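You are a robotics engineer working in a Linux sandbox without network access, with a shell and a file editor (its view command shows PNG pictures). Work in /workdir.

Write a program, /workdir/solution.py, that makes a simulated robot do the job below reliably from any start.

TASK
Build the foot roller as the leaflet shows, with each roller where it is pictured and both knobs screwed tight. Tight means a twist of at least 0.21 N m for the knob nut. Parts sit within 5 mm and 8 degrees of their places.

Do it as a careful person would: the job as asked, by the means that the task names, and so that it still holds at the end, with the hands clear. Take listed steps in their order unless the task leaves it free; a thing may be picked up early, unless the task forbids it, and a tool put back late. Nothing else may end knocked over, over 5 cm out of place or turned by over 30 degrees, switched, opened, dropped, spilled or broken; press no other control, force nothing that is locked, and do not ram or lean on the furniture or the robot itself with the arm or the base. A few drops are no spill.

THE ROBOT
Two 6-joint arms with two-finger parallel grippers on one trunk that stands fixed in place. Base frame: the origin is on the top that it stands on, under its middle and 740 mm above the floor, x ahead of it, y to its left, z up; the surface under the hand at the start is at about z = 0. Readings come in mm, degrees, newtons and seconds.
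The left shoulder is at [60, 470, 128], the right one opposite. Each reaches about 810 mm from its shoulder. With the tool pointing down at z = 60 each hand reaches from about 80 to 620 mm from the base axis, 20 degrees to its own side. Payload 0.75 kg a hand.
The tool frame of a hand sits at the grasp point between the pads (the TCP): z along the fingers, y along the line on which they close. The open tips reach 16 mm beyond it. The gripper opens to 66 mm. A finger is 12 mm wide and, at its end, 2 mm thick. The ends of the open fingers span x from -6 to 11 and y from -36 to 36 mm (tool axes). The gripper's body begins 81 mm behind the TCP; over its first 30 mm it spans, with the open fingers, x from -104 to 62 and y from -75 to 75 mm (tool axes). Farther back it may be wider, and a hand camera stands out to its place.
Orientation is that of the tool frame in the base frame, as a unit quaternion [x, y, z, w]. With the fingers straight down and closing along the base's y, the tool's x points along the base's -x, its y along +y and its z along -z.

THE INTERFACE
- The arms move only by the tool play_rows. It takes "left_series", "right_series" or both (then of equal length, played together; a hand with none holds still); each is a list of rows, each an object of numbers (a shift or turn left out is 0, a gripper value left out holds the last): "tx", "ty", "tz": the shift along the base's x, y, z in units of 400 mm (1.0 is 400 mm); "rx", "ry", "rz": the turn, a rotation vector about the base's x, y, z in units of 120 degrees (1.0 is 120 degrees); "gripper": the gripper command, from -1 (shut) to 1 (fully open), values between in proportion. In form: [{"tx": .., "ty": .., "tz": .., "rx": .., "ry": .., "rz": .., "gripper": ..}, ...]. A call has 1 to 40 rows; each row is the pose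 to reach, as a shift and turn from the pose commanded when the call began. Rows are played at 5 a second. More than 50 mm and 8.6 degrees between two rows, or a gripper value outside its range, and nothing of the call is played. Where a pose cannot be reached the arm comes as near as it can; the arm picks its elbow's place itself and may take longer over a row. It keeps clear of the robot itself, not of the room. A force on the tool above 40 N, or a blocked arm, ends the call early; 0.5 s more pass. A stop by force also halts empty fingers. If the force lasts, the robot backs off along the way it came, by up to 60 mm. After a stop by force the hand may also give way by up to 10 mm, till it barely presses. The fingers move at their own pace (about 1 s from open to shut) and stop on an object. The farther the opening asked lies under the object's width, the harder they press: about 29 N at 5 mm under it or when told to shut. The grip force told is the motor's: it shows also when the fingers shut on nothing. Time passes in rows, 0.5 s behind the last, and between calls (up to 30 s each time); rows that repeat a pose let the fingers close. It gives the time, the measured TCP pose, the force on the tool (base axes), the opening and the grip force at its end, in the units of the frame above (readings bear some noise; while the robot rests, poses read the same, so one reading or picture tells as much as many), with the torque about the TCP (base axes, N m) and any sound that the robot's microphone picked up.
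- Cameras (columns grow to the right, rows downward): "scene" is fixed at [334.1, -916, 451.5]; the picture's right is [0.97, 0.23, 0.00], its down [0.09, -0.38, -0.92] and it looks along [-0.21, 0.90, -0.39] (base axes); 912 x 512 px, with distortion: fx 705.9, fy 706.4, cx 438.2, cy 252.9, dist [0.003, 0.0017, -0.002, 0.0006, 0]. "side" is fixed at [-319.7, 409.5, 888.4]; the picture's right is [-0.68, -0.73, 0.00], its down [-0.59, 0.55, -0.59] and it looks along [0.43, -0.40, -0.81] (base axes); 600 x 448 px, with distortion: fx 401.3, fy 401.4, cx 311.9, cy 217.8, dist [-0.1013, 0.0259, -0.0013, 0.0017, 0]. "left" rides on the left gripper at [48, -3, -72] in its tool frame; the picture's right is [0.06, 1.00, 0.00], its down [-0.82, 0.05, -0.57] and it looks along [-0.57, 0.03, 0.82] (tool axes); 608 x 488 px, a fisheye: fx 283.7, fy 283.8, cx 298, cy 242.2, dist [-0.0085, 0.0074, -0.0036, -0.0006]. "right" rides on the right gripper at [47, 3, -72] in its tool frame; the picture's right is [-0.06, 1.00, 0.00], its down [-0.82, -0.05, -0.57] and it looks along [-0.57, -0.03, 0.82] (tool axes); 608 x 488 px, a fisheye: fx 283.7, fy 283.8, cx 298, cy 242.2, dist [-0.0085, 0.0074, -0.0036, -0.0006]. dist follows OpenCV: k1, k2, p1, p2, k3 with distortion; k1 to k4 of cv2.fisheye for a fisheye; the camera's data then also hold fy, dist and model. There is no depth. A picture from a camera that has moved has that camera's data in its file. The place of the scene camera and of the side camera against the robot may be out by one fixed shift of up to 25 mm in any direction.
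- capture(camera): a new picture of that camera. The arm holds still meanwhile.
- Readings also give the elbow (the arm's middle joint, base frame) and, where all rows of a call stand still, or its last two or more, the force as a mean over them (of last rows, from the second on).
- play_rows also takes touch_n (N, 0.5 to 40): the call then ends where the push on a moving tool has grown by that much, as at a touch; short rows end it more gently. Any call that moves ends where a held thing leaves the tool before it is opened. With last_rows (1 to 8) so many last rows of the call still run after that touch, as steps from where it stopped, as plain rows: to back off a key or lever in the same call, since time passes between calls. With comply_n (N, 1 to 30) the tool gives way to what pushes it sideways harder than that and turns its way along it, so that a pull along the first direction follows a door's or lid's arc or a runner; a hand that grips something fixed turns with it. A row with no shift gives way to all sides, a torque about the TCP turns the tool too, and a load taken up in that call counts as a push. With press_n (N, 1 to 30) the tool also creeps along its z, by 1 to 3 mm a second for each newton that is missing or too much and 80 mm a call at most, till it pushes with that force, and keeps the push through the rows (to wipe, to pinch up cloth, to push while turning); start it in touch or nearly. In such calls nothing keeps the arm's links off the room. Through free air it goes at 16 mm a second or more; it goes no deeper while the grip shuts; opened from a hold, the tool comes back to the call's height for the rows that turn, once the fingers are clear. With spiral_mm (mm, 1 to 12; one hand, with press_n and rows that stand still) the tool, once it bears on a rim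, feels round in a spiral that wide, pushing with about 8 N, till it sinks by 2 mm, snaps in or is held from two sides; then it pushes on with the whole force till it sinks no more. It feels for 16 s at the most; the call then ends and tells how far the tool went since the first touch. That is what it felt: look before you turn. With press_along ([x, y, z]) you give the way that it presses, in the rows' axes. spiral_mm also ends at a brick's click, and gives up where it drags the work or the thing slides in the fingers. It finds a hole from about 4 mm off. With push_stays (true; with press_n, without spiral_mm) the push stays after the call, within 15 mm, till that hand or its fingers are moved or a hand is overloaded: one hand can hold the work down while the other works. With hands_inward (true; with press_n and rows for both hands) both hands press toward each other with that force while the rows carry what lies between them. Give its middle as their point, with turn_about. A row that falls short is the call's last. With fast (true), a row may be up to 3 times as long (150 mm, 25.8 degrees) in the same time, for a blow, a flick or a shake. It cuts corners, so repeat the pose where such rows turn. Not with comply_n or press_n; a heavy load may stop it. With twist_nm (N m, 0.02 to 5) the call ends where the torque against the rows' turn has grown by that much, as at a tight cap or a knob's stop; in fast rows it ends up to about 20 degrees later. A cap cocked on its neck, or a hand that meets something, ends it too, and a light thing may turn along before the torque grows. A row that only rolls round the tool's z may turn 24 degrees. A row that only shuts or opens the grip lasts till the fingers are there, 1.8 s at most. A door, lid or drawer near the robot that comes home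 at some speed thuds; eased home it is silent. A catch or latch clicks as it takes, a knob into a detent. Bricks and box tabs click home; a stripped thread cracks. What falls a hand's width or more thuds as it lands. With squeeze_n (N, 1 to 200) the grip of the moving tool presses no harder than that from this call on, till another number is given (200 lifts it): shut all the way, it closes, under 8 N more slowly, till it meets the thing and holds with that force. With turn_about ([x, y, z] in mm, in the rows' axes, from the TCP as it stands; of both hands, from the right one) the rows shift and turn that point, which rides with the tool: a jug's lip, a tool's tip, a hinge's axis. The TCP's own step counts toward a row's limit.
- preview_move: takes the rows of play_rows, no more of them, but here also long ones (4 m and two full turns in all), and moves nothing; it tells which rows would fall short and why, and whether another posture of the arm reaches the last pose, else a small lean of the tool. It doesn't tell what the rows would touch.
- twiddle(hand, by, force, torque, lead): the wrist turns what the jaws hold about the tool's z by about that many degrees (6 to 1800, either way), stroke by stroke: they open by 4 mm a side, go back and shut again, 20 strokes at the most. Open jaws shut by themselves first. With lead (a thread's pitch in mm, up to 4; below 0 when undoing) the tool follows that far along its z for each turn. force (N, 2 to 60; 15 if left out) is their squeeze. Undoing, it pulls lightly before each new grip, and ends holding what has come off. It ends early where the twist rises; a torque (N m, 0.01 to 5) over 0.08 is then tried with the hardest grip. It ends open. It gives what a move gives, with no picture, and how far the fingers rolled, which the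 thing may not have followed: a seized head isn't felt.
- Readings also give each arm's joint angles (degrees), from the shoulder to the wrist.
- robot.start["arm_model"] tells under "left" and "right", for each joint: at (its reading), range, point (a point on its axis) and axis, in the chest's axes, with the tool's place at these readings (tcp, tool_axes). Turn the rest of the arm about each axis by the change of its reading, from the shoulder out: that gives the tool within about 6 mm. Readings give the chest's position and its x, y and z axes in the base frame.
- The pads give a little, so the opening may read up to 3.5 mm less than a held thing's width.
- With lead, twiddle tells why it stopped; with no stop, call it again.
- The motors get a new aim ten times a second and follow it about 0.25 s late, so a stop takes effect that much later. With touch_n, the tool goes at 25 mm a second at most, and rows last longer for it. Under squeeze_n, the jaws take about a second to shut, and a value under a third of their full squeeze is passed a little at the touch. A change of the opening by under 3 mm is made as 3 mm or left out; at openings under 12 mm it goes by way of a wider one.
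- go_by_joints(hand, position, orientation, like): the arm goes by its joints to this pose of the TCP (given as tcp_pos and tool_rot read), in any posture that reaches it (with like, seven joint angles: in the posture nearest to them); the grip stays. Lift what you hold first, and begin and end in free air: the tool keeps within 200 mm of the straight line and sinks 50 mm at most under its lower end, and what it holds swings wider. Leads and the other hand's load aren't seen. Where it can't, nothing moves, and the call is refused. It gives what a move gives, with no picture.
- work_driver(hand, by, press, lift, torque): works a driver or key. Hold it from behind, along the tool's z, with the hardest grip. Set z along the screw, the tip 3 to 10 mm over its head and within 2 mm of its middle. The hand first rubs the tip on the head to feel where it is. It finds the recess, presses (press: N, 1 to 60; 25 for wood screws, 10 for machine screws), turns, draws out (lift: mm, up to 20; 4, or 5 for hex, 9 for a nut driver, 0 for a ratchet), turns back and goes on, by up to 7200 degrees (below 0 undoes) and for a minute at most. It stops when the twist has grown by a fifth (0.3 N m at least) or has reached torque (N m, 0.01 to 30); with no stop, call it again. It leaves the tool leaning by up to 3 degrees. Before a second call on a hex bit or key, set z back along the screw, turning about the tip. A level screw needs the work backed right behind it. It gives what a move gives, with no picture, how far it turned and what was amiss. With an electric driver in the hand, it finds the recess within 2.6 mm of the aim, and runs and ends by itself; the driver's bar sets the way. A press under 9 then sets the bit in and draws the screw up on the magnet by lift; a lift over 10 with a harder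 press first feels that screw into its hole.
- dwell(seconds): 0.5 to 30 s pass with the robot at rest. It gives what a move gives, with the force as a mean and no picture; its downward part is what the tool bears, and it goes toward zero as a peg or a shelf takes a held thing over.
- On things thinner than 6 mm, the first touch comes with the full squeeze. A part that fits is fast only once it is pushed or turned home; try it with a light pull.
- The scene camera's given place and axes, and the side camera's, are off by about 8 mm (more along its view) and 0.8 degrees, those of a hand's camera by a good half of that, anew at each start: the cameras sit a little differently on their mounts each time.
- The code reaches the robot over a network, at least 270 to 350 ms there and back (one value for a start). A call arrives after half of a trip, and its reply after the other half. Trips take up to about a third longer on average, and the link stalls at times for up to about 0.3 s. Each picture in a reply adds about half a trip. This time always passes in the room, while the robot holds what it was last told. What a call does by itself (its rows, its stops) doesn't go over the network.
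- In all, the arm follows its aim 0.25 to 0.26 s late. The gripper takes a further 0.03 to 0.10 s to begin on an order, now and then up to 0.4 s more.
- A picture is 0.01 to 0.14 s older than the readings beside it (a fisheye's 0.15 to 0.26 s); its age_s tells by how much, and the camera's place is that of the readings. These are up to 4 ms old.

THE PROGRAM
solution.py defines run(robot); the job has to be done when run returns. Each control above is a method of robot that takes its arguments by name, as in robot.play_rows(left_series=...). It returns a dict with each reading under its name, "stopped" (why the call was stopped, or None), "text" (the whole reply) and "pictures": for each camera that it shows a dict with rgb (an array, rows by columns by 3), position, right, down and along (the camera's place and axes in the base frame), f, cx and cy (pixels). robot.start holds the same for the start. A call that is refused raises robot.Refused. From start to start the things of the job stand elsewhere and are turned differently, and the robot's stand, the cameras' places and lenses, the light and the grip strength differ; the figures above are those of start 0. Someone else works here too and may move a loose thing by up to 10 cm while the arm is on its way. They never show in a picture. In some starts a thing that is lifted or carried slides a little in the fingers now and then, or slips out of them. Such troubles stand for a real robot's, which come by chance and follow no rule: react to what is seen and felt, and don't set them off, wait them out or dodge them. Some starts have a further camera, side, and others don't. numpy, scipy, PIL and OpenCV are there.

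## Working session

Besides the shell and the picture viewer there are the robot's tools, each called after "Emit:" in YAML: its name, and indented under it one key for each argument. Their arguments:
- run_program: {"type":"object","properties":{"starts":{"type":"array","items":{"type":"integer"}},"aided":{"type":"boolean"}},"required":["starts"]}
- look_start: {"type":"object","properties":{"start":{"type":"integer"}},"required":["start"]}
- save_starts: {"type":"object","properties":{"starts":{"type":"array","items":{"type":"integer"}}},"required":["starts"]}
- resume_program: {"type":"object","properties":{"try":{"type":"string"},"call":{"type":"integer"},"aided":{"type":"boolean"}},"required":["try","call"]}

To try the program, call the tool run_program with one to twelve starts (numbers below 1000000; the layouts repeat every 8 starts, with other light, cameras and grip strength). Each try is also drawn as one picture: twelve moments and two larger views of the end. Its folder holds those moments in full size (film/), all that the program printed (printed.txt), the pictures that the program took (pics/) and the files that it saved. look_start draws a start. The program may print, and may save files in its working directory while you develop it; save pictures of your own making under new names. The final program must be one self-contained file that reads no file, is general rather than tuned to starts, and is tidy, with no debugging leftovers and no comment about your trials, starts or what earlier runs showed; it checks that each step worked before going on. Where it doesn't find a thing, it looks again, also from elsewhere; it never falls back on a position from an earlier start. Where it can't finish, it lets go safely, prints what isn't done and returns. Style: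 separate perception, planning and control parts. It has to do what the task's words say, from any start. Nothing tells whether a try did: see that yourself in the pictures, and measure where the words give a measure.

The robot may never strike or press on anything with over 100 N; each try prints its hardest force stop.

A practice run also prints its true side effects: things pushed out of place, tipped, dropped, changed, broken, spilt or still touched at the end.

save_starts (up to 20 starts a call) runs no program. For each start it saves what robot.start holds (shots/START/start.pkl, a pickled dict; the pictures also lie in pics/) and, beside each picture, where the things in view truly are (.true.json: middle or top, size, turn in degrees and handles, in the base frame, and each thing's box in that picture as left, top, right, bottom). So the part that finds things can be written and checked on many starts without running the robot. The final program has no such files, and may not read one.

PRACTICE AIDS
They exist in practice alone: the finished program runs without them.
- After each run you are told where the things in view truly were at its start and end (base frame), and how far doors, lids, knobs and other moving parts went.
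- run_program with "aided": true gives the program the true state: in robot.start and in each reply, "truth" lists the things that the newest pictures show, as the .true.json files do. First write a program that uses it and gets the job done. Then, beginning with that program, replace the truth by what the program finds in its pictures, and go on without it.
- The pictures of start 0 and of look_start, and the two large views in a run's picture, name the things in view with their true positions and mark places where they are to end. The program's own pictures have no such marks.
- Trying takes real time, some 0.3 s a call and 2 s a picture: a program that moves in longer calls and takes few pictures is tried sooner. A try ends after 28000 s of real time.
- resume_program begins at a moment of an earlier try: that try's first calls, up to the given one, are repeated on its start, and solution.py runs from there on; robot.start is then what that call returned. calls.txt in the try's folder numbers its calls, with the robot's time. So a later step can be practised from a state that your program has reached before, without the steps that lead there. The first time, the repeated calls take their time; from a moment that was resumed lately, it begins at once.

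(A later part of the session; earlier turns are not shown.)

View /tmp/m.png

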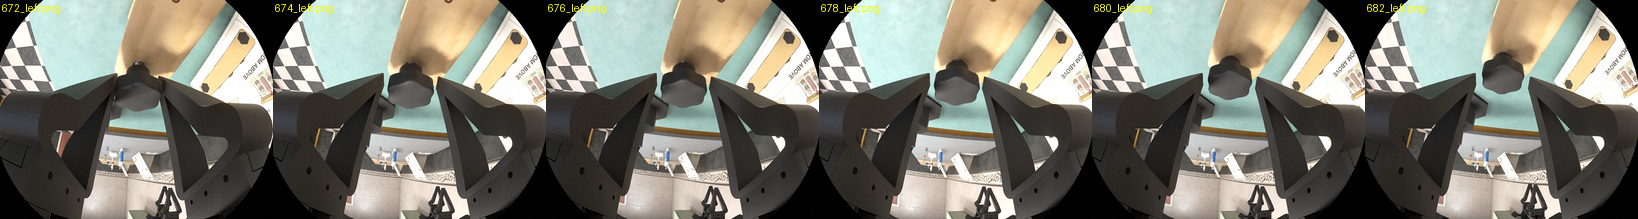

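```bash
cd /workdir/dev; awk '/FILL top cheek/,/FILL left knob/' ../runs/025_start143/out.txt | grep "track_held\|move miss\|line_up\|highest" | sed 's/ track_held top cheek//; s/  */ /g' | cut -c1-105 | awk -F'[# ]' '($2>=432 && $2<=466) || ($2>=682)'; for r in ../runs/025*; do echo $(basename $r) $(grep -h "highest\|STRAIGHTEN" $r/out.txt | awk '{print $NF}'); done
```

```text
#432 927s ok 0.48/132 [101.0 35.7 198.1 -91.8 0.4] d [-0.1 -0.1 -0.3] 
#432 927s line_up 0.0 (0, 0)
#436 935s ok 0.53/133 [200.8 5.4 172.4 -91.7 0.4] d [0.0 0.6 0.2] 
#437 938s move miss [ 0.4 0.5 -0.2 0.0 -0.1 0.1] F [1.0 1.7 0.9] foot [201.2 5.6 166.8] 
#439 948s move miss [ 0.1 -0.1 0.9 -0.0 0.1 -0.2] F [-0.3 0.7 3.8] foot [200.8 5.0 153.0] 
#440 948s ok 0.52/122 [200.8 3.1 152.8 -91.1 7.4] d [-0.0 -1.8 0.0] 
#440 948s highest hole 163.2
#444 956s ok 0.49/121 [101.7 37.3 200.3 -91.6 0.7] d [-0.0 -0.2 -0.0] 
#444 956s line_up 0.0 (0, 0)
#447 963s ok 0.50/121 [201.1 5.0 170.1 -91.6 0.1] d [0.1 0.0 0.1] 
#448 966s move miss [ 0.2 0.5 -0.4 -0.1 0.1 0.2] F [ 1.0 -0.1 -1.3] foot [200.8 5.6 166.7] 
#450 977s move miss [-0.5 0.7 2.6 0.2 0.1 -0.2] F [-1.6 1.5 2.0] foot [200.1 5.9 154.6] 
#451 977s ok 0.52/112 [199.6 4.2 154.6 -91.6 6.4] d [-0.1 -1.8 0.0] 
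#451 977s highest hole 163.3
#455 985s ok 0.50/108 [101.1 38.1 198.9 -91.6 0.9] d [-0.0 -0.4 0.0] 
#455 985s line_up 0.0 (0, 2.5)
#458 991s ok 0.54/108 [200.6 7.4 172.5 -91.5 0.2] d [-0.0 0.0 0.0] 
#459 994s move miss [ 0.7 0.0 -0.5 -0.2 0.1 -0.1] F [1.2 0.3 0.4] foot [201.1 7.5 166.6] 
#461 1005s move miss [ 0.4 0.6 2.9 0.4 0.0 -0.3] F [-0.7 1.7 2.8] foot [200.9 8.3 155.0] 
#462 1005s ok 0.56/96 [200.8 5.6 155.5 -92.1 5.9] d [-0.0 -2.6 0.2] 
#462 1005s highest hole 163.3
#466 1012s ok 0.49/102 [102.1 39.0 200.4 -91.9 3.8] d [ 0.1 1.4 -0.3] 
#466 1012s line_up 0.0 (0, -2.5)
#682 1676s ok 0.57/130 [102.1 38.9 198.9 -91.8 0.2] d [-0.0 -0.2 -0.1] 
#682 1676s line_up 0.0 (0, 0)
#685 1682s ok 0.63/130 [200.8 4.9 173.6 -91.6 0.2] d [0.0 0.4 0.0] 
#686 1684s move miss [ 0.4 -0.3 0.6 0.1 0.3 -0.3] F [ 1.0 2.2 -0.1] foot [201.1 4.7 167.7] 
#688 1695s move miss [-0.2 -0.1 1.3 0.2 -0.1 -0.2] F [0.1 0.3 2.3] foot [200.7 4.9 153.4] 
#689 1695s ok 0.61/119 [200.5 2.3 153.5 -92.1 7.0] d [-0.1 -2.6 0.2] 
#689 1695s highest hole 163.2
#693 1702s ok 0.59/119 [101.7 38.2 200.8 -91.8 0.3] d [-0.0 -0.2 -0.0] 
#693 1702s line_up 0.0 (0, 0)
#699 1712s ok 0.63/119 [200.8 4.3 173.9 -91.9 0.3] d [ 0.0 -0.1 0.0] 
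#700 1714s move miss [ 0.3 0.7 0.6 0.1 -0.1 0.2] F [-0.1 0.5 -0.3] foot [201.0 5.8 167.6] 
#702 1725s move miss [ 0.1 0.2 3.7 0.5 -0.1 -0.0] F [-0.4 0.5 2.0] foot [200.9 5.4 155.8] 
#703 1725s ok 0.63/108 [200.7 3.7 156.0 -91.9 5.7] d [ 0.0 -1.7 0.3] 
#703 1725s highest hole 163.4
#707 1732s ok 0.60/107 [102.5 37.8 201.5 -91.8 0.3] d [-0.0 -0.1 -0.0] 
#707 1732s line_up 0.0 (0, 2.5)
#710 1738s ok 0.63/107 [201.1 8.5 173.3 -92.0 0.1] d [-0.0 -0.0 -0.0] 
#711 1741s move miss [-1.2 0.8 2.1 0.1 0.2 0.4] F [1.3 2.2 0.0] foot [199.4 8.9 169.2] 
#713 1752s move miss [-0.3 1.3 13.0 1.6 -0.4 0.2] F [-1.2 -4.5 15.4] foot [200.5 10.0 165.0] 
#714 1752s ok 0.63/104 [200.4 9.7 165.3 -91.5 0.4] d [-0.0 -0.5 0.2] 
#714 1752s highest hole 163.2
#718 1758s ok 0.59/104 [101.2 39.0 200.6 -91.7 0.2] d [ 0.0 -0.1 -0.0] 
#718 1758s line_up 0.0 (0, -2.5)
#724 1768s ok 0.63/104 [200.5 3.5 171.6 -91.9 0.4] d [0.0 0.1 0.0] 
#725 1771s move miss [-0.4 -0.2 -0.0 -0.1 0.1 -0.1] F [-0.4 0.1 -0.1] foot [200.0 3.4 167.1] 
#727 1781s move miss [-0.8 0.6 1.6 0.3 -0.2 0.1] F [0.0 1.1 1.6] foot [199.7 4.3 153.7] 
#728 1781s ok 0.58/84 [199.1 -1.0 151.9 -91.9 8.8] d [-0.1 -4.5 0.3] 
#728 1781s highest hole 164.7
#732 1789s ok 0.60/83 [100.1 35.6 201.6 -91.6 0.8] d [-0.1 -3.8 -0.0] 
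#732 1789s line_up 0.0 (2.5, 0)
#739 1800s ok 0.63/82 [203.2 4.8 171.1 -91.7 0.3] d [-0.1 -1.8 0.0] 
#742 1803s ok 0.65/81 [203.2 5.0 170.9 -91.7 0.8] d [-0.0 -1.5 0.0] 
#745 1806s ok 0.66/83 [202.8 5.7 171.6 -91.7 0.8] d [-0.0 -1.4 0.0] 
#746 1809s move miss [ 0.7 -0.2 -0.1 0.2 -0.1 0.1] F [0.3 1.1 0.6] foot [203.8 6.3 166.9] 
#748 1820s move miss [ 1.2 2.0 12.1 1.7 -0.2 -0.2] F [-0.5 -3.3 12.6] foot [204.2 9.0 163.9] 
#749 1820s ok 0.68/78 [204.0 7.5 164.8 -91.8 0.3] d [-0.1 -1.8 0.7] 
#749 1820s highest hole 163.1
#753 1826s ok 0.70/78 [101.3 39.4 200.1 -91.8 0.3] d [-0.0 -0.8 0.0] 
#753 1826s line_up 0.0 (-2.5, 0)
#756 1832s ok 0.68/77 [197.7 6.2 172.5 -91.9 0.3] d [-0.0 -0.8 -0.0] 
#757 1835s move miss [ 0.8 -0.3 1.0 0.2 0.2 -0.2] F [-0.1 0.7 -0.8] foot [198.7 6.4 168.1] 
#759 1845s move miss [-0.4 0.1 1.1 0.4 -0.0 0.3] F [1.5 2.8 0.9] foot [197.7 6.9 153.1] 
#760 1845s ok 0.70/78 [197.6 6.0 153.6 -91.7 0.4] d [-0.0 -0.9 0.3] 
#760 1845s highest hole 152.1
#761 1848s move miss [ 0.5 -0.2 0.2 -0.1 0.1 0.1] F [0.2 0.3 0.0] foot [198.5 6.5 133.3] 
#762 1848s ok 0.71/74 [198.4 6.1 133.5 -91.7 0.1] d [-0.0 -0.4 0.0] 
#762 1848s highest hole 131.4
025_start136 149.3 132.4
025_start137 152.3 133.8
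025_start138 150.7 132.3
025_start139 151.6 132.3
025_start140 151.1 131.6
025_start141 1.1] 150.8 131.8
025_start142 152.7 133.7
025_start143 163.2 163.3 163.3 163.5 163.6 163.0 163.5 163.1 163.5 163.2 163.4 163.2 164.7 163.1 152.1 131.4
```

```bash
cd /workdir; ls; wc -l src/*; cat src/p_job.py
```

```text
dev
pics
runs
shots
solution.py
src
src_016
src_017
src_018
src_020
src_021
src_025
start0
   207 src/a_geometry.py
   176 src/b_parts.py
   100 src/c_camera.py
   129 src/d_calib.py
   195 src/e_fit.py
   135 src/f_find.py
   187 src/g_scene.py
   145 src/h_plan.py
   312 src/i_choose.py
   196 src/m_arm.py
   548 src/p_job.py
  2330 total
# ======================================================================================
# Control: handling the parts
# ======================================================================================

CLEAR_HEIGHT = 215.0


class Hands:
    """Looks for parts, picks them up and puts them down, with one arm on the move at a time."""

    def __init__(self, robot):
        self.kinematics = [make_kinematics(robot.start, hand) for hand in HANDS]
        self.arm, self.other = (Arm(robot, kinematics) for kinematics in self.kinematics)
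        self.scene = Scene()

    def room(self, without=None):
        arm = self.arm
        things = [thing for thing in self.scene.things if thing not in (without, arm.load)]
        return Room(arm.kinematics, things, arm.opening, arm.load and arm.load.kind, arm.grip)

    def go(self, pose):
        room = self.room()
        goal = room.joints(pose)
        if goal is None:
            raise Trouble("a pose is out of reach")
        self.arm.travel(room.route(self.arm.q, goal))

    def rise(self, height, step=20.0):
        """Go straight up, as far as reach allows."""
        arm, room = self.arm, self.room()
        for way in np.arange(height, 2, -8):
            q = arm.kinematics.joints(raised(arm.pose, way))
            if q is not None and room.span(q) < LONGEST_SPAN + 5 and np.all((JOINT_LOW < q) & (q < JOINT_HIGH - 2)):
                arm.move(raised(arm.pose, way), step, lead=1)
                return

    def park(self):
        self.go(survey_pose(self.arm.kinematics, *AT_REST))

    def use(self, hand):
        """Change over to this hand; the other one gets out of the way unless it steadies the frame."""
        if self.arm.hand != hand:
            if not self.arm.steadying:
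                self.park()
            self.arm, self.other = self.other, self.arm
            self.scene.things = self.scene.beside(self.arm.body) + [self.other.body]

    def withdraw(self):
        """Lift the hands clear of the work; one that carries nothing opens first."""
        for arm in [self.arm] + [self.other] * self.other.steadying:
            self.use(arm.hand)
            if arm.load is None and arm.squeezing:
                arm.relax()
                arm.set_opening(min(arm.opening + 18, FULL_OPENING))
            arm.steadying = False
            self.rise(min(CLEAR_HEIGHT - arm.pose[2, 3], 40), 8)
            self.rise(ABOVE_ALL - arm.load.heights.min() if arm.load else CLEAR_HEIGHT - arm.pose[2, 3])

    @contextmanager
    def trying(self, pose):
        """If what follows fails, planning will prefer other tool poses to this one."""
        try:
            yield
        except Trouble:
            self.scene.mishaps.append(pose)
            raise

    def survey(self):
        """Picture the table from many sides, calibrate the arms from that and find the things."""
        arms, views = (self.arm, self.other), []
        calibration = Calibration({arm.hand: arm.kinematics for arm in arms})

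        def visit(arm, *spot):
            arm.travel([arm.q, arm.kinematics.joints(survey_pose(arm.kinematics, *spot))])

        for arm in arms:
            arm.travel([arm.q, arm.q - (0, max(285 - arm.pose[2, 3], 5) / 7, 0, 0, 0, 0)])
            visit(arm, *AT_REST)
        for variation in ((0, 0, 0, 0, 0, 0), (-20, -8, 15, 25, 4, 0), (10, -15, 5, -25, 8, 0)):
            for arm in arms:
                tools, pictures = [], []
                for spot in SURVEY:
                    visit(arm, *np.add(spot, variation))
                    tools.append(stated_tool(arm.reply, arm.hand))
                    pictures.append(arm.picture())
                visit(arm, *AT_REST)
                if not any(variation):
                    arm.kinematics.fit_mount(tools, [stated_camera(picture) for picture in pictures])
                    arm.kinematics.camera_cast = colour_cast(pictures)
                for picture in pictures:
                    views.append(View(picture, arm.kinematics, arm.opening))
                    calibration.add(views[-1])
            if calibration.solve():
                self.scene = Scene()
                self.scene.take_stock(views[-2 * len(SURVEY):])
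                self.scene.things.append(self.other.body)
                if not self.scene.missing:
                    return
        if self.scene.missing[FRAME]:
            raise Trouble("the frame was not found")

    def search(self, near):
        """Look around a spot with the free hands, and on over the whole table while something is missing."""
        carrying = [arm.hand for arm in (self.arm, self.other) if arm.load]
        spots = [(kinematics.hand, number, survey_pose(kinematics, *spot)) for kinematics in self.kinematics
                 for number, spot in enumerate(SURVEY) if kinematics.hand not in carrying]
        spots.sort(key=lambda spot: norm(apply(spot[2], (-90, 0, 250)) - near * (1, 1, 0)))
        views = []
        for group in (spots[:5], spots[5:12], spots[12:]):
            for hand, _, pose in sorted(group, key=lambda spot: (spot[0] != self.arm.hand, spot[1])):
                self.use(hand)
                if self.arm.opening < FULL_OPENING - 4:
                    self.arm.set_opening(FULL_OPENING)
                self.go(pose)
                views.append(self.arm.look())
            self.scene.review(views)
            if not self.scene.missing:
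                break
        for hand in carrying:
            self.use(hand)

    def sight(self, thing, first):
        """Look at a thing that is to be gripped; it must still be about where it was."""
        scene, before, view = self.scene, thing.middle, self.arm.look()
        if first:
            scene.review([view])
        seen = thing in scene.things and scene.track(thing.carrier or thing, [view])
        if thing.carrier and thing.kind is not CHEEK:
            seen = scene.track_seated(thing, [view])
        if not seen:
            if not (thing.carrier and thing.kind is CHEEK):
                scene.things = scene.beside(thing)
            raise Trouble(f"the {thing.kind.name} is not where it was")
        if norm(thing.middle - before) > 10:
            raise Trouble(f"the {thing.kind.name} has been moved")

    def close_on(self, grasp):
        """Bring the fingers around a thing, looking at it on the way, and shut them."""
        self.use(grasp.hand)
        arm, thing = self.arm, grasp.thing
        thing.pose = grasp.pose @ grasp.grip
        with self.trying(grasp.pose):
            arm.set_opening(grasp.opening)
            self.go(self.room(thing).highest(grasp.entry @ grasp.pose, max(200 - grasp.pose[2, 3], 80)))
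            self.sight(thing, first=True)
            over = thing.crown + 30 - grasp.pose[2, 3] + NUT.height * (thing.kind is CHEEK)
            arm.move(grasp.entry @ raised(thing.pose @ inv(grasp.grip), over), rest=2)
            self.sight(thing, first=False)
            pose = thing.pose @ inv(grasp.grip)
            arm.settle(grasp.entry @ raised(pose, over), across=1.6, height=5, tilt=1.2, spin=1.5, tries=3)
            arm.move(grasp.entry @ raised(pose, 1.5), 9, lead=1)
            if grasp.entry[:3, 3].any():
                arm.move(pose, 4, lead=1)
            arm.settle(pose, across=1.1, height=1.8 if thing.upright else 1.0, tilt=1.2, spin=1.5, tries=4)
            miss = apply(inv(arm.pose), pose[:3, 3])
            if norm(miss) < 7 + 0.4 * norm(grasp.entry[:3, 3]):
                arm.set_opening(0)
            if not arm.squeezing or abs(arm.opening - thing.kind.width) > 4.5:
                arm.set_opening(grasp.opening)
                raise Trouble(f"the {thing.kind.name} was not gripped")
        return shift(miss[0], 0, miss[2]) @ grasp.grip

    def pick(self, grasp):
        grip = self.close_on(grasp)
        arm, thing = self.arm, grasp.thing
        arm.load, arm.grip, thing.carrier = thing, grip, arm.body
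        arm.move(grasp.entry @ raised(arm.pose, 32), 6, lead=1)
        self.rise((ABOVE_ALL if thing.upright else 70) - thing.heights.min())
        self.check_grip(arm.look())

    def check_grip(self, view):
        self.scene.track_held(self.arm.load, view)
        self.arm.grip = inv(view.tool) @ self.arm.load.pose

    def release(self, margin=10.0):
        """Let go of the held part and lift the fingers off it."""
        arm, thing = self.arm, self.arm.load
        arm.relax()
        arm.load = thing.carrier = None
        arm.set_opening(thing.kind.width + margin)
        self.rise(max(thing.crown + 22 - arm.pose[2, 3], 15), 8)

    def put_down(self, goal):
        """Set the held part on a free spot of the table."""
        arm, thing = self.arm, self.arm.load
        choice = choose_put_down(arm.kinematics, self.scene, thing, arm.grip, goal)
        if choice.cost == np.inf:
            raise Trouble(f"there is no room to put the {thing.kind.name} down")
        spot = choice.pose @ inv(set_down_pose(thing.kind, arm.grip))
        self.scene.mishaps.append(choice.pose)
        self.go(raised(choice.pose, 45))
        self.check_grip(arm.look())
        pose = spot @ set_down_pose(thing.kind, arm.grip)
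        arm.move(raised(pose, 9), 9)
        arm.settle(raised(pose, 7), across=4, height=3, tilt=0.5, tries=4)
        arm.move(raised(pose, -0.5), 1.5, lead=1, touching=True)
        self.release(18)
        thing.pose = shift(*(thing.core - Thing(thing.kind, pose @ arm.grip).core)[:2], 0) @ pose @ arm.grip

    def relay(self, parts, goal):
        """Set one of these parts down anew, handier for its goal; False if none can be taken."""
        grasp = choose_relay(self.kinematics, self.scene, parts, goal)
        if grasp.cost < np.inf:
            self.pick(grasp)
            self.put_down(goal)
        return grasp.cost < np.inf


# ======================================================================================
# Control: the assembly
# ======================================================================================

ATTEMPTS = 8
NUDGES = ((0, 0), (0, 0), (0, 2.5), (0, -2.5), (2.5, 0), (-2.5, 0))
MOST_STROKES = 30
MOST_LEAN = 1.0  # up to this, the chamfers lead an axle into its hole in the cheek
FRAME_WEIGHT = 7.5  # N as read; no single part pulls the hand down as much
TIGHT = 0.44  # N m as read; less the joint's friction, that is well over the 0.21 that is asked for


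class Builder(Hands):
    """Fills the leaflet's places one by one."""

    def __init__(self, robot):
        super().__init__(robot)
        self.places = leaflet_places()

    def axle_of(self, place):
        return next(p.part for p in self.places if p.kind is AXLE and p.foot[:2] == place.foot[:2])

    def level(self, part):
        """Height of a part's foot over the frame's."""
        return part.foot[2] - self.scene.frame.foot[2]

    def spot(self, place):
        return place.pose(self.scene.frame, 0)[:3, 3]

    def target(self, place, spin, height, nudge=(0, 0)):
        """The tool's pose that has the held part in line with its place, at this height.

        A roller meets its axle's top wherever that leans to; farther down it stands the axle upright.
        """
        pose = place.pose(self.scene.frame, height, spin)
        if place.kind in ROLLERS and height > AXLE_TOP - 20:
            axle = self.axle_of(place)
            pose[:3, 3] = axle.foot + axle.axis * (height - SOCKET_FLOOR)
        return shift(*nudge, 0) @ pose @ inv(self.arm.grip)

    def measure_frame(self, view):
        """Measure the held part and the frame; True if the frame is about where it was."""
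        frame, before = self.scene.frame, self.scene.frame.pose
        if self.arm.load:
            self.check_grip(view)
        seen = self.scene.track(frame, [view]) or self.scene.relocate(frame, [view])
        change = difference(before, frame.pose)
        if self.arm.load and self.arm.load.kind is CHEEK and norm(change) < 5:
            self.scene.move(frame, moved(before, change / 4))  # the cheek hides most of the frame
        return seen and norm(change) < 10

    def straighten(self, axle, grasp):
        """Take hold of a top roller where its leaning axle has it, and bring it over the socket."""
        arm, part = self.arm, grasp.thing
        offset = shift(*axle.axis[:2] * (part.middle[2] - axle.foot[2]), 0)
        grip = self.close_on(replace(grasp, pose=offset @ part.pose @ inv(grasp.grip)))
        part.pose = inv(offset) @ part.pose
        goal = raised(part.pose, 3) @ inv(grip)
        arm.move(goal, 1.5, lead=1, touching=True)
        arm.settle(goal, grip[:3, 3], height=3, tilt=1.5, tries=3)
        arm.set_opening(grasp.opening)
        self.withdraw()

    def true_up(self, axle):
        """Look at a filled axle from above, and right it if it would miss its hole in the cheek."""
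        scene, place = self.scene, [p for p in self.places if p.kind in ROLLERS and self.axle_of(p) is axle][-1]
        for _ in range(3):
            place.part.pose = place.pose(scene.frame, place.foot[2])
            grasp = choose_regrip(self.kinematics, scene, place.part)
            if grasp.cost == np.inf:
                return
            place.part.pose = grasp.pose @ grasp.grip
            self.use(grasp.hand)
            with self.trying(grasp.pose):
                self.go(raised(grasp.pose, 85))
            view = self.arm.look()
            if not (self.measure_frame(view) and scene.track_seated(axle, [view], 0.44)):
                scene.mishaps.append(grasp.pose)
            elif angle_between(axle.axis, UP) > MOST_LEAN:
                self.straighten(axle, grasp)
            else:
                return

    def study(self, place, grasp):
        """Measure the frame with the hand that is to bring a part, while its camera has a free view."""
        self.use(grasp.hand)
        self.arm.set_opening(grasp.opening)
        pose = choose_delivery(self.arm.kinematics, self.scene, place, grasp.grip).pose
        with self.trying(pose):
            self.go(hover_pose(self.room(), pose, place.kind))
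            if not self.measure_frame(self.arm.look()):
                raise Trouble("the frame is not where it was")

    def fetch(self, place):
        """Pick up a part for this place, first standing it up or passing it on if need be."""
        for _ in range(5):
            grasp = choose_fetch(self.kinematics, self.scene, place)
            if grasp.cost < np.inf:
                if place.kind is CHEEK:
                    self.study(place, grasp)
                self.pick(grasp)
                return
            parts, goal = self.scene.unused(place.kind), self.spot(place)
            if not (self.relay(parts, goal) or self.relay(self.scene.crowding(parts), goal)):
                break
        raise Trouble(f"no {place.kind.name} can be fetched")

    def approach(self, place):
        """Carry the held part to where the camera sees its place, and measure both."""
        arm, scene = self.arm, self.scene
        for _ in range(3):
            delivery = choose_delivery(arm.kinematics, scene, place, arm.grip, arm.load)
            if delivery.cost == np.inf:
                raise Trouble(f"the place of the {place.name} cannot be reached with this grip")
            room = self.room()
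            hover = hover_pose(room, delivery.pose, place.kind)
            with self.trying(delivery.pose):
                if place.kind is AXLE and norm(difference(arm.pose, hover) * (1, 1, 0, 1, 1, 1)) > 15:
                    self.go(room.highest(hover, 115))
                    if not self.measure_frame(arm.look()):
                        continue
                    hover = hover_pose(room, self.target(place, delivery.spin, BOARD_TOP), AXLE)
                    arm.move(hover, 18, rest=2)
                else:
                    self.go(hover)
            view = arm.look()
            if not self.measure_frame(view):
                scene.mishaps.append(delivery.pose)
                continue
            if place.kind in ROLLERS:
                scene.track_seated(self.axle_of(place), [view])
            if norm(difference(self.target(place, delivery.spin, HANDLING[place.kind].mouth), delivery.pose)) < 9:
                return delivery
        raise Trouble("the frame was not seen clearly")

    def line_up(self, place, spin, nudge):
        """Bring the held part just over the mouth of its place."""
        arm, height = self.arm, HANDLING[place.kind].mouth + 7
        if place.kind is not AXLE:
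            arm.move(self.target(place, spin, max(self.level(arm.load) - 15, height + 5), nudge), 15)
        for _ in range(4):
            goal = self.target(place, spin, height, nudge)
            if norm(difference(arm.pose, goal)) > 4:
                arm.move(goal, 8)
            arm.settle(goal, arm.grip[:3, 3], height=2, spin=0.35 if place.kind is CHEEK else 3)
            if arm.pushing:
                self.rise(15, 6)
            self.check_grip(arm.look())
            miss = (self.target(place, spin, height, nudge) @ arm.grip)[:3, 3] - arm.load.foot
            if norm(miss[:2]) < 1.3 and abs(miss[2]) < 4:
                return

    def highest_hole(self, holes):
        """Measure the held cheek for the level of the highest of these holes in its underside."""
        self.check_grip(self.arm.look())
        return apply(inv(self.scene.frame.pose) @ self.arm.load.pose, [(*at, 0) for at in holes])[:, 2].max()

    def enter(self, place, spin, depth, nudge):
        """Lower the held part so far past the mouth; True if it went in."""
        arm, mouth = self.arm, HANDLING[place.kind].mouth
        if place.kind is CHEEK:
            arm.move(self.target(place, spin, mouth + 2, nudge), 3, lead=1, touching=True)
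            arm.wiggle(self.target(place, spin, mouth - 9, nudge))
        arm.move(self.target(place, spin, mouth - depth, nudge), 3, lead=1, touching=True)
        if place.kind is not CHEEK:
            return self.level(arm.load) < mouth - 0.45 * depth
        # Pushed on with only one stud in its hole, the cheek would wedge.
        return self.highest_hole(STUDS) < mouth - 3

    def back_out(self, place):
        """Lift the held part off its place; if the frame comes along, set it down again."""
        arm = self.arm
        arm.relax()
        low = arm.pose
        self.rise(HANDLING[place.kind].mouth + 25 - self.level(arm.load), 6)
        if arm.force[2] < -FRAME_WEIGHT:
            arm.move(low, 3, touching=True)
            self.scene.things.remove(arm.load)
            self.release()
            raise Trouble(f"the {place.name} is wedged")

    def work_home(self, place, nudge):
        """Work the cheek down over the axles; if one stays in its way, put it aside again."""
        height = self.highest_hole(SOCKETS)
        for _ in range(2):
            if height > SHOULDER + 4:
                self.arm.wiggle(self.target(place, 0, SHOULDER - 2, nudge))
                height = self.highest_hole(SOCKETS)
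        if height > AXLE_TOP - 3:
            self.back_out(place)
            self.put_down(self.spot(place))
            raise Trouble(f"the {place.name} does not go down over the axles")

    def insert(self, place):
        """Bring the held part down into or onto its place; it is still held afterward."""
        arm, mouth = self.arm, HANDLING[place.kind].mouth
        for nudge in NUDGES:
            delivery = self.approach(place)
            self.line_up(place, delivery.spin, nudge)
            depth = min(mouth - delivery.height + 0.5, 13)
            if self.enter(place, delivery.spin, depth, nudge):
                goal = self.target(place, delivery.spin, delivery.height, nudge)
                if self.level(arm.load) > delivery.height + 1.5:
                    arm.move(goal, 6, touching=True)
                if place.kind is CHEEK:
                    self.work_home(place, nudge)
                    return
                self.check_grip(arm.look())
                if self.level(arm.load) < mouth - 0.5 * depth and angle_between(arm.load.axis, UP) < 5:
                    if place.kind in ROLLERS:
                        arm.settle(goal, arm.grip[:3, 3], across=1.0, height=3, tilt=1.5, tries=2)
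                    return
            self.back_out(place)
        self.scene.mishaps.append(delivery.pose)
        raise Trouble(f"the {place.name} does not go into place")

    def inspect(self, place):
        """Look whether a part sits at this place: from where the hand is, then from either side."""
        scene = self.scene
        for pose in itertools.chain([None], side_views(self.room(), scene.frame, place)):
            if pose is not None:
                self.go(pose)
            view = self.arm.look()
            place.part = scene.find_on(scene.frame, place.kind, place.foot, [view])
            self.measure_frame(view)
            if place.part:
                return

    def bring(self, place):
        """Fetch a part, set it at its place and see that it sits there."""
        if self.arm.load is None:
            for nut in hemmed_in(self.kinematics, self.scene, self.places) if place.kind is not NUT else ():
                self.relay([nut], nut.foot)
            for axle in self.scene.all_of(AXLE) if place.kind is CHEEK else ():
                self.true_up(axle)
            self.fetch(place)
        self.insert(place)
        self.scene.things.remove(self.arm.load)
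        self.release()
        self.rise(CLEAR_HEIGHT - 10 - self.arm.pose[2, 3])
        self.inspect(place)
        if place.part is None:
            raise Trouble(f"the {place.name} is not seen at its place")

    def tighten(self, place):
        """Screw a nut down with one hand while the other keeps the frame from turning."""
        nut = place.part
        steady, grasp = choose_tightening(self.kinematics, self.scene, place)
        if grasp.cost == np.inf:
            raise Trouble(f"the {place.name} cannot be reached for turning")
        nut.pose = grasp.pose @ grasp.grip
        self.close_on(steady)
        self.arm.steadying = True
        self.close_on(replace(grasp, pose=nut.pose @ inv(grasp.grip)))
        with self.trying(grasp.pose):
            self.turn_home(nut.pose @ inv(grasp.grip), grasp.opening)
        self.arm.relax()
        self.arm.set_opening(grasp.opening)
        self.rise(25, 8)
        seen = self.scene.track_seated(nut, [self.arm.look()])
        self.withdraw()
        if not seen or self.level(nut) > CHEEK_TOP + 3.5:
            raise Trouble(f"the {place.name} is not seen to sit on the cheek")

    def turn_home(self, start, opening):
        """Turn the gripped nut stroke by stroke, and by small steps once it bears, till it is tight."""
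        arm, home = self.arm, self.arm.q[5]
        lowest = self.scene.frame.foot[2] + CHEEK_TOP + HANDLING[NUT].hold + 1
        for stroke in range(MOST_STROKES):
            if stroke % 6 == 0 and start[2, 3] > lowest + 2:
                arm.move(raised(arm.pose, -1.0), 1, lead=1, touching=True)
            arm.roll(home + STROKE, 15, twist_nm=0.12)
            while arm.q[5] < home + STROKE - 6 and arm.twist < TIGHT:
                arm.roll(max(arm.aim[5], arm.q[5]) + 4, 2)
            if abs(arm.opening - NUT.width) > 4.5:
                raise Trouble("the knob nut is no longer between the fingers")
            if arm.twist >= TIGHT:
                return
            arm.set_opening(opening)
            arm.roll(home, 22)
            goal = raised(start, max(-stroke / 3, lowest - start[2, 3]))
            arm.settle(goal, across=1.8, height=2.5, tilt=1.5, tries=2)
            arm.set_opening(0)
        raise Trouble("the knob nut does not come tight")

    def recover(self, place, attempt):
        """Get clear, and look how things stand before the next attempt."""
        near = self.arm.pose[:3, 3]
        for arm in (self.arm, self.other):
            self.scene.things = [t for t in self.scene.things if t.carrier is not arm.body or t is arm.load]
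        if place.part not in self.scene.things:
            place.part = None
        self.withdraw()
        if not place.part and self.scene.missing[place.kind] and norm((near - self.spot(place))[:2]) < 50:
            self.inspect(place)
        self.search(near)
        if self.arm.load and attempt % 2 == 0:
            self.put_down(self.spot(place))

    def complete(self, place):
        for attempt in range(ATTEMPTS):
            try:
                if attempt:
                    self.recover(place, attempt)
                if place.part is None:
                    self.bring(place)
                if place.kind is NUT:
                    self.tighten(place)
                place.done = True
                return
            except Trouble as trouble:
                print(f"{place.name}: {trouble}")

    def build(self):
        self.survey()
        for place in self.places:
            self.complete(place)
            if not place.done and place.kind is not NUT:
                return

    def finish(self):
        """Put down what is still held and take the hands away."""
        for arm in (self.arm, self.other):
            if arm is self.arm or arm.load:
                self.use(arm.hand)
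                self.withdraw()
                if self.arm.load:
                    self.put_down(self.arm.pose[:3, 3])
        self.park()


def run(robot):
    builder = Builder(robot)
    for step in (builder.build, builder.finish):
        try:
            step()
        except Trouble as trouble:
            print(f"Stopped: {trouble}")
    undone = [place.name for place in builder.places if not place.done]
    print("Not done: " + ", ".join(undone) if undone else "The foot roller is built and both knobs are tight.")
```

```bash
cd /workdir; cat src/b_parts.py src/m_arm.py
```

```text
# ======================================================================================
# The kit and its leaflet
# ======================================================================================


@dataclass(frozen=True)
class Piece:
    """A convex solid: a core rectangle, grown by a radius, between two heights."""

    radius: float
    low: float
    high: float
    centre: tuple = (0.0, 0.0)
    core: tuple = (0.0, 0.0)
    colour: str = "steel"
    bevel: float = 0.0
    rough: float = 0.1
    corners: int = 32

    @cached_property
    def points(self):
        angles = (np.arange(self.corners) + 0.5) * 2 * np.pi / self.corners
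        ring = np.c_[np.cos(angles), np.sin(angles)]
        levels = ((self.bevel, self.low), (0, self.low + self.bevel),
                  (0, self.high - self.bevel), (self.bevel, self.high))
        return np.concatenate([np.c_[self.centre + np.sign(ring) * self.core + ring * (self.radius - cut),
                                     np.full(len(ring), z)] for cut, z in levels])


@dataclass(frozen=True)
class Hole:
    """The countersunk mouth of a hole, facing up (1) or down (-1)."""

    centre: tuple
    radius: float
    mouth: float
    facing: int = 1


@dataclass(frozen=True, eq=False)
class Kind:
    """A kind of thing: its width in the grip, and the turns (axis, angle) that it may fall over by."""

    name: str
    pieces: tuple
    holes: tuple = ()
    width: float = 0.0
    tumbles: tuple = ()

    @property
    def height(self):
        return max(piece.high for piece in self.pieces)

    @property
    def colour(self):
        return self.pieces[0].colour


@dataclass(eq=False)
class Thing:
    """A thing in the room.  Its origin is the middle of its foot as it stands upright."""

    kind: Kind
    pose: np.ndarray
    carrier: object = None  # the stand, gripper or arm that it rides on

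    @property
    def foot(self):
        return self.pose[:3, 3]

    @property
    def axis(self):
        return self.pose[:3, 2]

    @property
    def middle(self):
        return self.foot + self.axis * self.kind.height / 2

    @property
    def top(self):
        return self.foot + self.axis * self.kind.height

    @property
    def core(self):
        """The middle of its main piece."""
        return apply(self.pose, self.kind.pieces[0].points.mean(0))

    @property
    def heights(self):
        return np.concatenate([apply(self.pose, piece.points)[:, 2] for piece in self.kind.pieces])

    @property
    def crown(self):
        return self.heights.max()

    @property
    def upright(self):
        return self.axis[2] > 0.95


def roller(name, colour, height, radius, rough):
    return Kind(name, (Piece(radius, 0, height, colour=colour, bevel=2.7, rough=rough),),
                (Hole((0, 0, height), 6.55, 8.1), Hole((0, 0, 0), 6.55, 8.1, -1)), 37.0, ((1, 90),))


# In the axes of the frame and of the cheek, the green label faces -y and x runs from left to right.
SOCKETS = ((-51.8, 8.7), (0.0, 8.7), (51.8, 8.7))
STUDS = ((-96.7, -6.1), (96.7, -6.1))
RACK_SOCKETS = ((-46.0, 0.0), (0.0, 0.0), (46.0, 0.0))
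SOCKET_FLOOR, BOARD_TOP, SHOULDER, STUD_TOP = 5.0, 20.0, 131.0, 163.0
AXLE_TOP, THREAD_START, CHEEK_TOP = 141.0, 157.0, SHOULDER + BOARD_TOP

BOARD = Piece(10.7, 0, BOARD_TOP, core=(103.9, 13.2), colour="wood", bevel=0.8)
FRAME = Kind("frame", (BOARD, *(Piece(6, BOARD_TOP, SHOULDER, at, bevel=0.5) for at in STUDS),
                       *(Piece(3, SHOULDER, STUD_TOP, at, bevel=0.7) for at in STUDS)),
             tuple(Hole((*at, BOARD_TOP), 6.3, 8.0) for at in SOCKETS))
CHEEK = Kind("top cheek", (BOARD,), (*(Hole((*at, BOARD_TOP), 3.3, 5.3) for at in STUDS),
                                     *(Hole((*at, 0), 3.3, 5.3, -1) for at in STUDS),
                                     *(Hole((*at, 0), 6.3, 8.0, -1) for at in SOCKETS)),
             48.0, ((0, 180), (0, 90), (0, -90)))
RACK = Kind("rack", (Piece(4, 0, 28, core=(66, 20), colour="yellow", bevel=1.0),))
AXLE = Kind("axle", (Piece(6, 0, 136, bevel=2.0),), (), 12.0, ((1, 90),))
NUT = Kind("knob nut", (Piece(16.5, 12, 25.4, colour="grey", bevel=2.2, rough=0.5, corners=6),
                        Piece(8.25, 0, 12, colour="grey")), (), 30.0, ((1, 180), (1, 90), (1, 64)))
RIBBED = roller("ribbed roller", "wood", 27, 18.6, 0.4)
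KNOBBED = roller("knobbed roller", "brown", 27, 17.9, 0.9)
LONG = roller("long roller", "red", 54, 18.3, 0.4)
ROLLERS = (RIBBED, KNOBBED, LONG)
ROUND = (*ROLLERS, AXLE)  # alike from all sides and either way up
STANDS = (FRAME, RACK)
LEAFLET = Kind("leaflet", (Piece(0.5, -1, 0, (0, 149), (209.5, 148.5), rough=0.5, corners=4),))
LEAFLET_SLOPE = 60.0
KIT = {FRAME: 1, RACK: 1, CHEEK: 1, AXLE: 3, RIBBED: 4, KNOBBED: 4, LONG: 2, NUT: 2}

# Steps 3 to 6 of the leaflet: which roller goes on which axle (left, middle, right).
ROLLER_STEPS = (((0, RIBBED), (1, LONG), (2, KNOBBED)), ((0, KNOBBED), (2, RIBBED)),
                ((0, RIBBED), (1, LONG), (2, KNOBBED)), ((0, KNOBBED), (2, RIBBED)))


class Solids:
    """The pieces of several things, for asking about distances and lines of sight."""

    def __init__(self, things):
        pairs = [(thing, piece) for thing in things for piece in thing.kind.pieces]
        self.frames = np.array([inv(t.pose @ shift(*p.centre, (p.low + p.high) / 2)) for t, p in pairs])
        self.core = np.array([p.core for _, p in pairs])[:, None]
        self.radius = np.array([p.radius for _, p in pairs])[:, None]
        self.half = np.array([(p.high - p.low) / 2 for _, p in pairs])[:, None]

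    def _local(self, points):
        return points @ self.frames[:, :3, :3].transpose(0, 2, 1) + self.frames[:, None, :3, 3]

    def distance(self, points):
        """Each point's distance from the nearest piece; below zero inside one."""
        local = np.abs(self._local(points))
        flat = np.maximum(local[..., :2] - self.core, 0)
        side, over = np.hypot(flat[..., 0], flat[..., 1]) - self.radius, local[..., 2] - self.half
        return (np.hypot(np.maximum(side, 0), np.maximum(over, 0))
                + np.minimum(np.maximum(side, over), 0)).min(0)

    def hide(self, points, eye, margin):
        """For each piece, grown by a margin, the points that it hides from the eye."""
        start = self._local(points)
        way = self._local(eye[None]) - start + 1e-9
        radius = self.radius + margin
        box = np.concatenate([self.core + radius[..., None], self.half[..., None] + margin], axis=-1)
        one, two = (-box - start) / way, (box - start) / way
        enter, leave = np.minimum(one, two).max(-1).clip(0), np.maximum(one, two).min(-1).clip(None, 1)
        nearest = np.clip(-(start * way)[..., :2].sum(-1) / (way ** 2)[..., :2].sum(-1), enter, leave)
        inside = False
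        for share in (nearest, (enter + leave) / 2):
            flat = np.abs(start + way * share[..., None])[..., :2] - self.core
            inside = inside | (norm(np.maximum(flat, 0), axis=-1) < radius)
        return inside & (enter < leave)


# ======================================================================================
# Control: one arm
# ======================================================================================


class Arm:
    """Moves a hand to true poses, allowing for the joints' sag and friction."""

    def __init__(self, robot, kinematics):
        self.robot, self.hand, self.kinematics = robot, kinematics.hand, kinematics
        self.body = Thing(GRIPPER, np.eye(4), kinematics)
        self.load = self.grip = None
        self.squeezing = self.steadying = False
        self.take_readings(robot.start)
        self.forget_aim()

    def take_readings(self, reply):
        self.reply = reply
        self.q = self.kinematics.read_joints(stated_tool(reply, self.hand))
        self.opening = reply[self.hand + "_opening"]
        self.force = np.array(reply.get(self.hand + "_mean force", reply[self.hand + "_force"]))
        self.twist = -self.pose[:3, 2] @ reply[self.hand + "_torque"]
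        self._carry()

    def _carry(self):
        self.body.pose = self.pose
        if self.load is not None:
            self.load.pose = self.pose @ self.grip

    def forget_aim(self):
        self.aim = self.q - self._sag_and_friction(self.q)[0]

    @property
    def pose(self):
        return self.kinematics.tool(self.q)

    @property
    def pushing(self):
        return norm(self.force) > 11

    @property
    def leaning(self):
        return "leant on" in self.reply.get("text", "")

    @staticmethod
    def _sag_and_friction(q):
        """How far each joint hangs from its aim, and how far friction lets it trail either way."""
        slope = np.radians(q[1] + q[2] - 90)
        load = (0.64 * np.sin(np.radians(q[1] + 11.3)) + 0.39 * np.cos(slope)
                + 0.07 * np.cos(slope + np.radians(q[4])))
        return (np.array([0, 0.17 + 1.77 * load, 0.27, 0, 0.08, 0]),
                np.array([0.17, 0.54 + 0.8 * abs(load), 0.36, 0.15, 0.2, 0.18]))

    def play(self, aims, opening=None, **options):
        start = self.kinematics.read_tool(self.aim)
        rows = []
        for aim in aims:
            step = difference(start, self.kinematics.read_tool(aim)) / np.repeat([400, 120], 3)
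            rows.append(dict(zip(("tx", "ty", "tz", "rx", "ry", "rz"), map(float, step))))
            if opening is not None:
                rows[-1]["gripper"] = float(np.clip(2 * opening / FULL_OPENING - 1, -1, 1))
        was_leaning = self.leaning
        try:
            self.take_readings(self.robot.play_rows(**{self.hand + "_series": rows}, **options))
        except self.robot.Refused as refusal:
            raise Trouble(f"a move was refused: {refusal}") from refusal
        self.aim = np.array(aims[-1])
        if self.reply["stopped"]:
            self.forget_aim()
        if self.load is not None and self.opening < self.load.kind.width - 7:
            name, self.load = self.load.kind.name, None
            raise Trouble(f"the {name} slipped out of the fingers")
        if self.leaning and not was_leaning:
            raise Trouble(f"the {self.hand} arm has touched something")

    def follow(self, path, lead=0, rest=1, touching=False):
        """Play joint angles, one set a row.  In free air, learn from where the joints come to rest."""
        sag, friction = self._sag_and_friction(self.q)
        before = last = self.q
        slack = (self.aim - self.q + sag) / friction
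        aims = []
        for q in path:
            slack = np.clip(slack + (q - last) / 0.03, -1, 1)
            if not aims:
                aims += [last - sag + friction * slack * 0.9] * lead
            sag, friction = self._sag_and_friction(q)
            aims.append(q - sag + friction * slack)
            last = q
        aims = self._within_row_limits(aims + aims[-1:] * rest)
        for k in range(0, len(aims), 40):
            self.play(aims[k:k + 40])
            if self.reply["stopped"]:
                reason = self.reply["stopped"]
                self.play([self.aim] * 3)
                raise Trouble(f"the {self.hand} arm was stopped: {reason}")
        if not touching and not self.pushing:
            sag, friction = self._sag_and_friction(self.q)
            slid = (np.abs(self.q - before) > 0.12) & (np.abs(slack) == 1)
            self.aim += 0.7 * slid * (self.q - last)
            self.aim = np.clip(self.aim, self.q - sag - friction - 0.2, self.q - sag + friction + 0.2)

    def _within_row_limits(self, aims):
        rows = []
        for a, b in zip([self.aim] + aims, aims):
            way = difference(self.kinematics.read_tool(a), self.kinematics.read_tool(b))
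            rows += list(np.linspace(a, b, int(max(norm(way[:3]) / 46, norm(way[3:]) / 8)) + 2)[1:])
        return rows

    @staticmethod
    def _eased(length):
        """Shares of a way that is so many full steps long, easing in and out."""
        count = int(np.ceil(1.4 * max(length, 1)))
        shares = np.arange(1, count + 1) / count
        return shares - 0.4 * np.sin(2 * np.pi * shares) / (2 * np.pi)

    def _trace(self, ways, **options):
        """Follow these shifts and turns from the present pose, one a row."""
        path = [self.kinematics.joints(moved(self.pose, way)) for way in ways]
        if any(q is None for q in path):
            raise Trouble("the way is out of reach")
        self.follow(path, **options)

    def move(self, goal, step=25.0, **options):
        """Go along a straight line, by at most one step a row."""
        way = difference(self.pose, goal)
        self._trace(way * self._eased(max(norm(way[:3]) / step, norm(way[3:]) / 5.0))[:, None], **options)

    def wiggle(self, goal, width=2.0):
        """Sink slowly to the goal while circling and twisting, so that chamfers slide into each other."""
        shares = np.linspace(0, 1, 37)[1:, None]
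        angles = 9 * np.pi * shares
        sway = np.c_[np.cos(angles), np.sin(angles), np.zeros((len(shares), 3)), 0.45 * np.sin(0.6 * angles)]
        sway *= width * np.minimum(6 * np.minimum(shares, 1 - shares), 1)
        self._trace(difference(self.pose, goal) * shares + sway, touching=True)

    def travel(self, route):
        """Go through these postures, joint by joint in proportion."""
        fine = np.concatenate([np.linspace(a, b, 25) for a, b in zip(route, route[1:])])
        poses = [self.kinematics.read_tool(q) for q in fine]
        ways = np.array([difference(a, b) for a, b in zip(poses, poses[1:])])
        run = np.r_[0, np.cumsum(np.maximum(norm(ways[:, :3], axis=1) / 32, norm(ways[:, 3:], axis=1) / 6))]
        stops = self._eased(run[-1]) * run[-1]
        self.follow(np.array([np.interp(stops, run, joint) for joint in fine.T]).T, rest=2)

    def settle(self, goal, point=(0, 0, 0), across=0.7, height=1.5, tilt=0.9, spin=3.0, tries=6):
        """Bring a point of the tool to where the goal pose has it, moving as few joints as will do."""
        limits = np.array([across, across, height, tilt, tilt, spin])
        for attempt in range(tries + 1):
            spot = apply(self.pose, point)
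            miss = np.r_[apply(goal, point) - spot, difference(self.pose, goal)[3:]] / limits
            if max(norm(miss[:2]), abs(miss[2]), norm(miss[3:5]), abs(miss[5])) < 1:
                return True
            if attempt == tries or self.pushing or (attempt and "out of reach" in self.reply["text"]):
                return False
            self.follow([self.q + self._best_step(self.kinematics.jacobian(self.q, spot) / limits[:, None], miss)])

    @staticmethod
    def _best_step(slopes, miss):
        """Joints stick and slip, so each either stays or makes a step that is worth its scatter."""
        best, best_cost = np.zeros(6), np.inf
        for chosen in itertools.product((False, True), repeat=6):
            if any(chosen):
                part = slopes[:, chosen]
                step = np.linalg.lstsq(part, miss, rcond=None)[0]
                step = np.sign(step) * np.clip(np.abs(step), 0.2, 3.0)
                cost = np.sum((part @ step - miss) ** 2) + np.sum((0.1 * part) ** 2)
                if cost < best_cost:
                    best, best_cost = np.zeros(6), cost
                    best[list(chosen)] = step
        return best

    def relax(self):
        """Stop pressing on what the hand touches."""
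        self.follow([self.q], touching=True)

    def roll(self, angle, step, **options):
        """Turn the last joint alone to this angle."""
        count = int(abs(angle - self.aim[5]) / step) + 1
        self.play(np.linspace(self.aim, np.r_[self.aim[:5], angle], count + 1)[1:], **options)
        if self.reply["stopped"] and not options:
            raise Trouble(f"the {self.hand} wrist was stopped: {self.reply['stopped']}")

    def set_opening(self, opening):
        self.squeezing = opening == 0
        self.play([self.aim] * 2, opening)

    def picture(self):
        return self.robot.capture(camera=self.hand)["pictures"][self.hand]

    def look(self):
        view = View(self.picture(), self.kinematics, self.opening)
        self.q = view.q
        self._carry()
        return view
```

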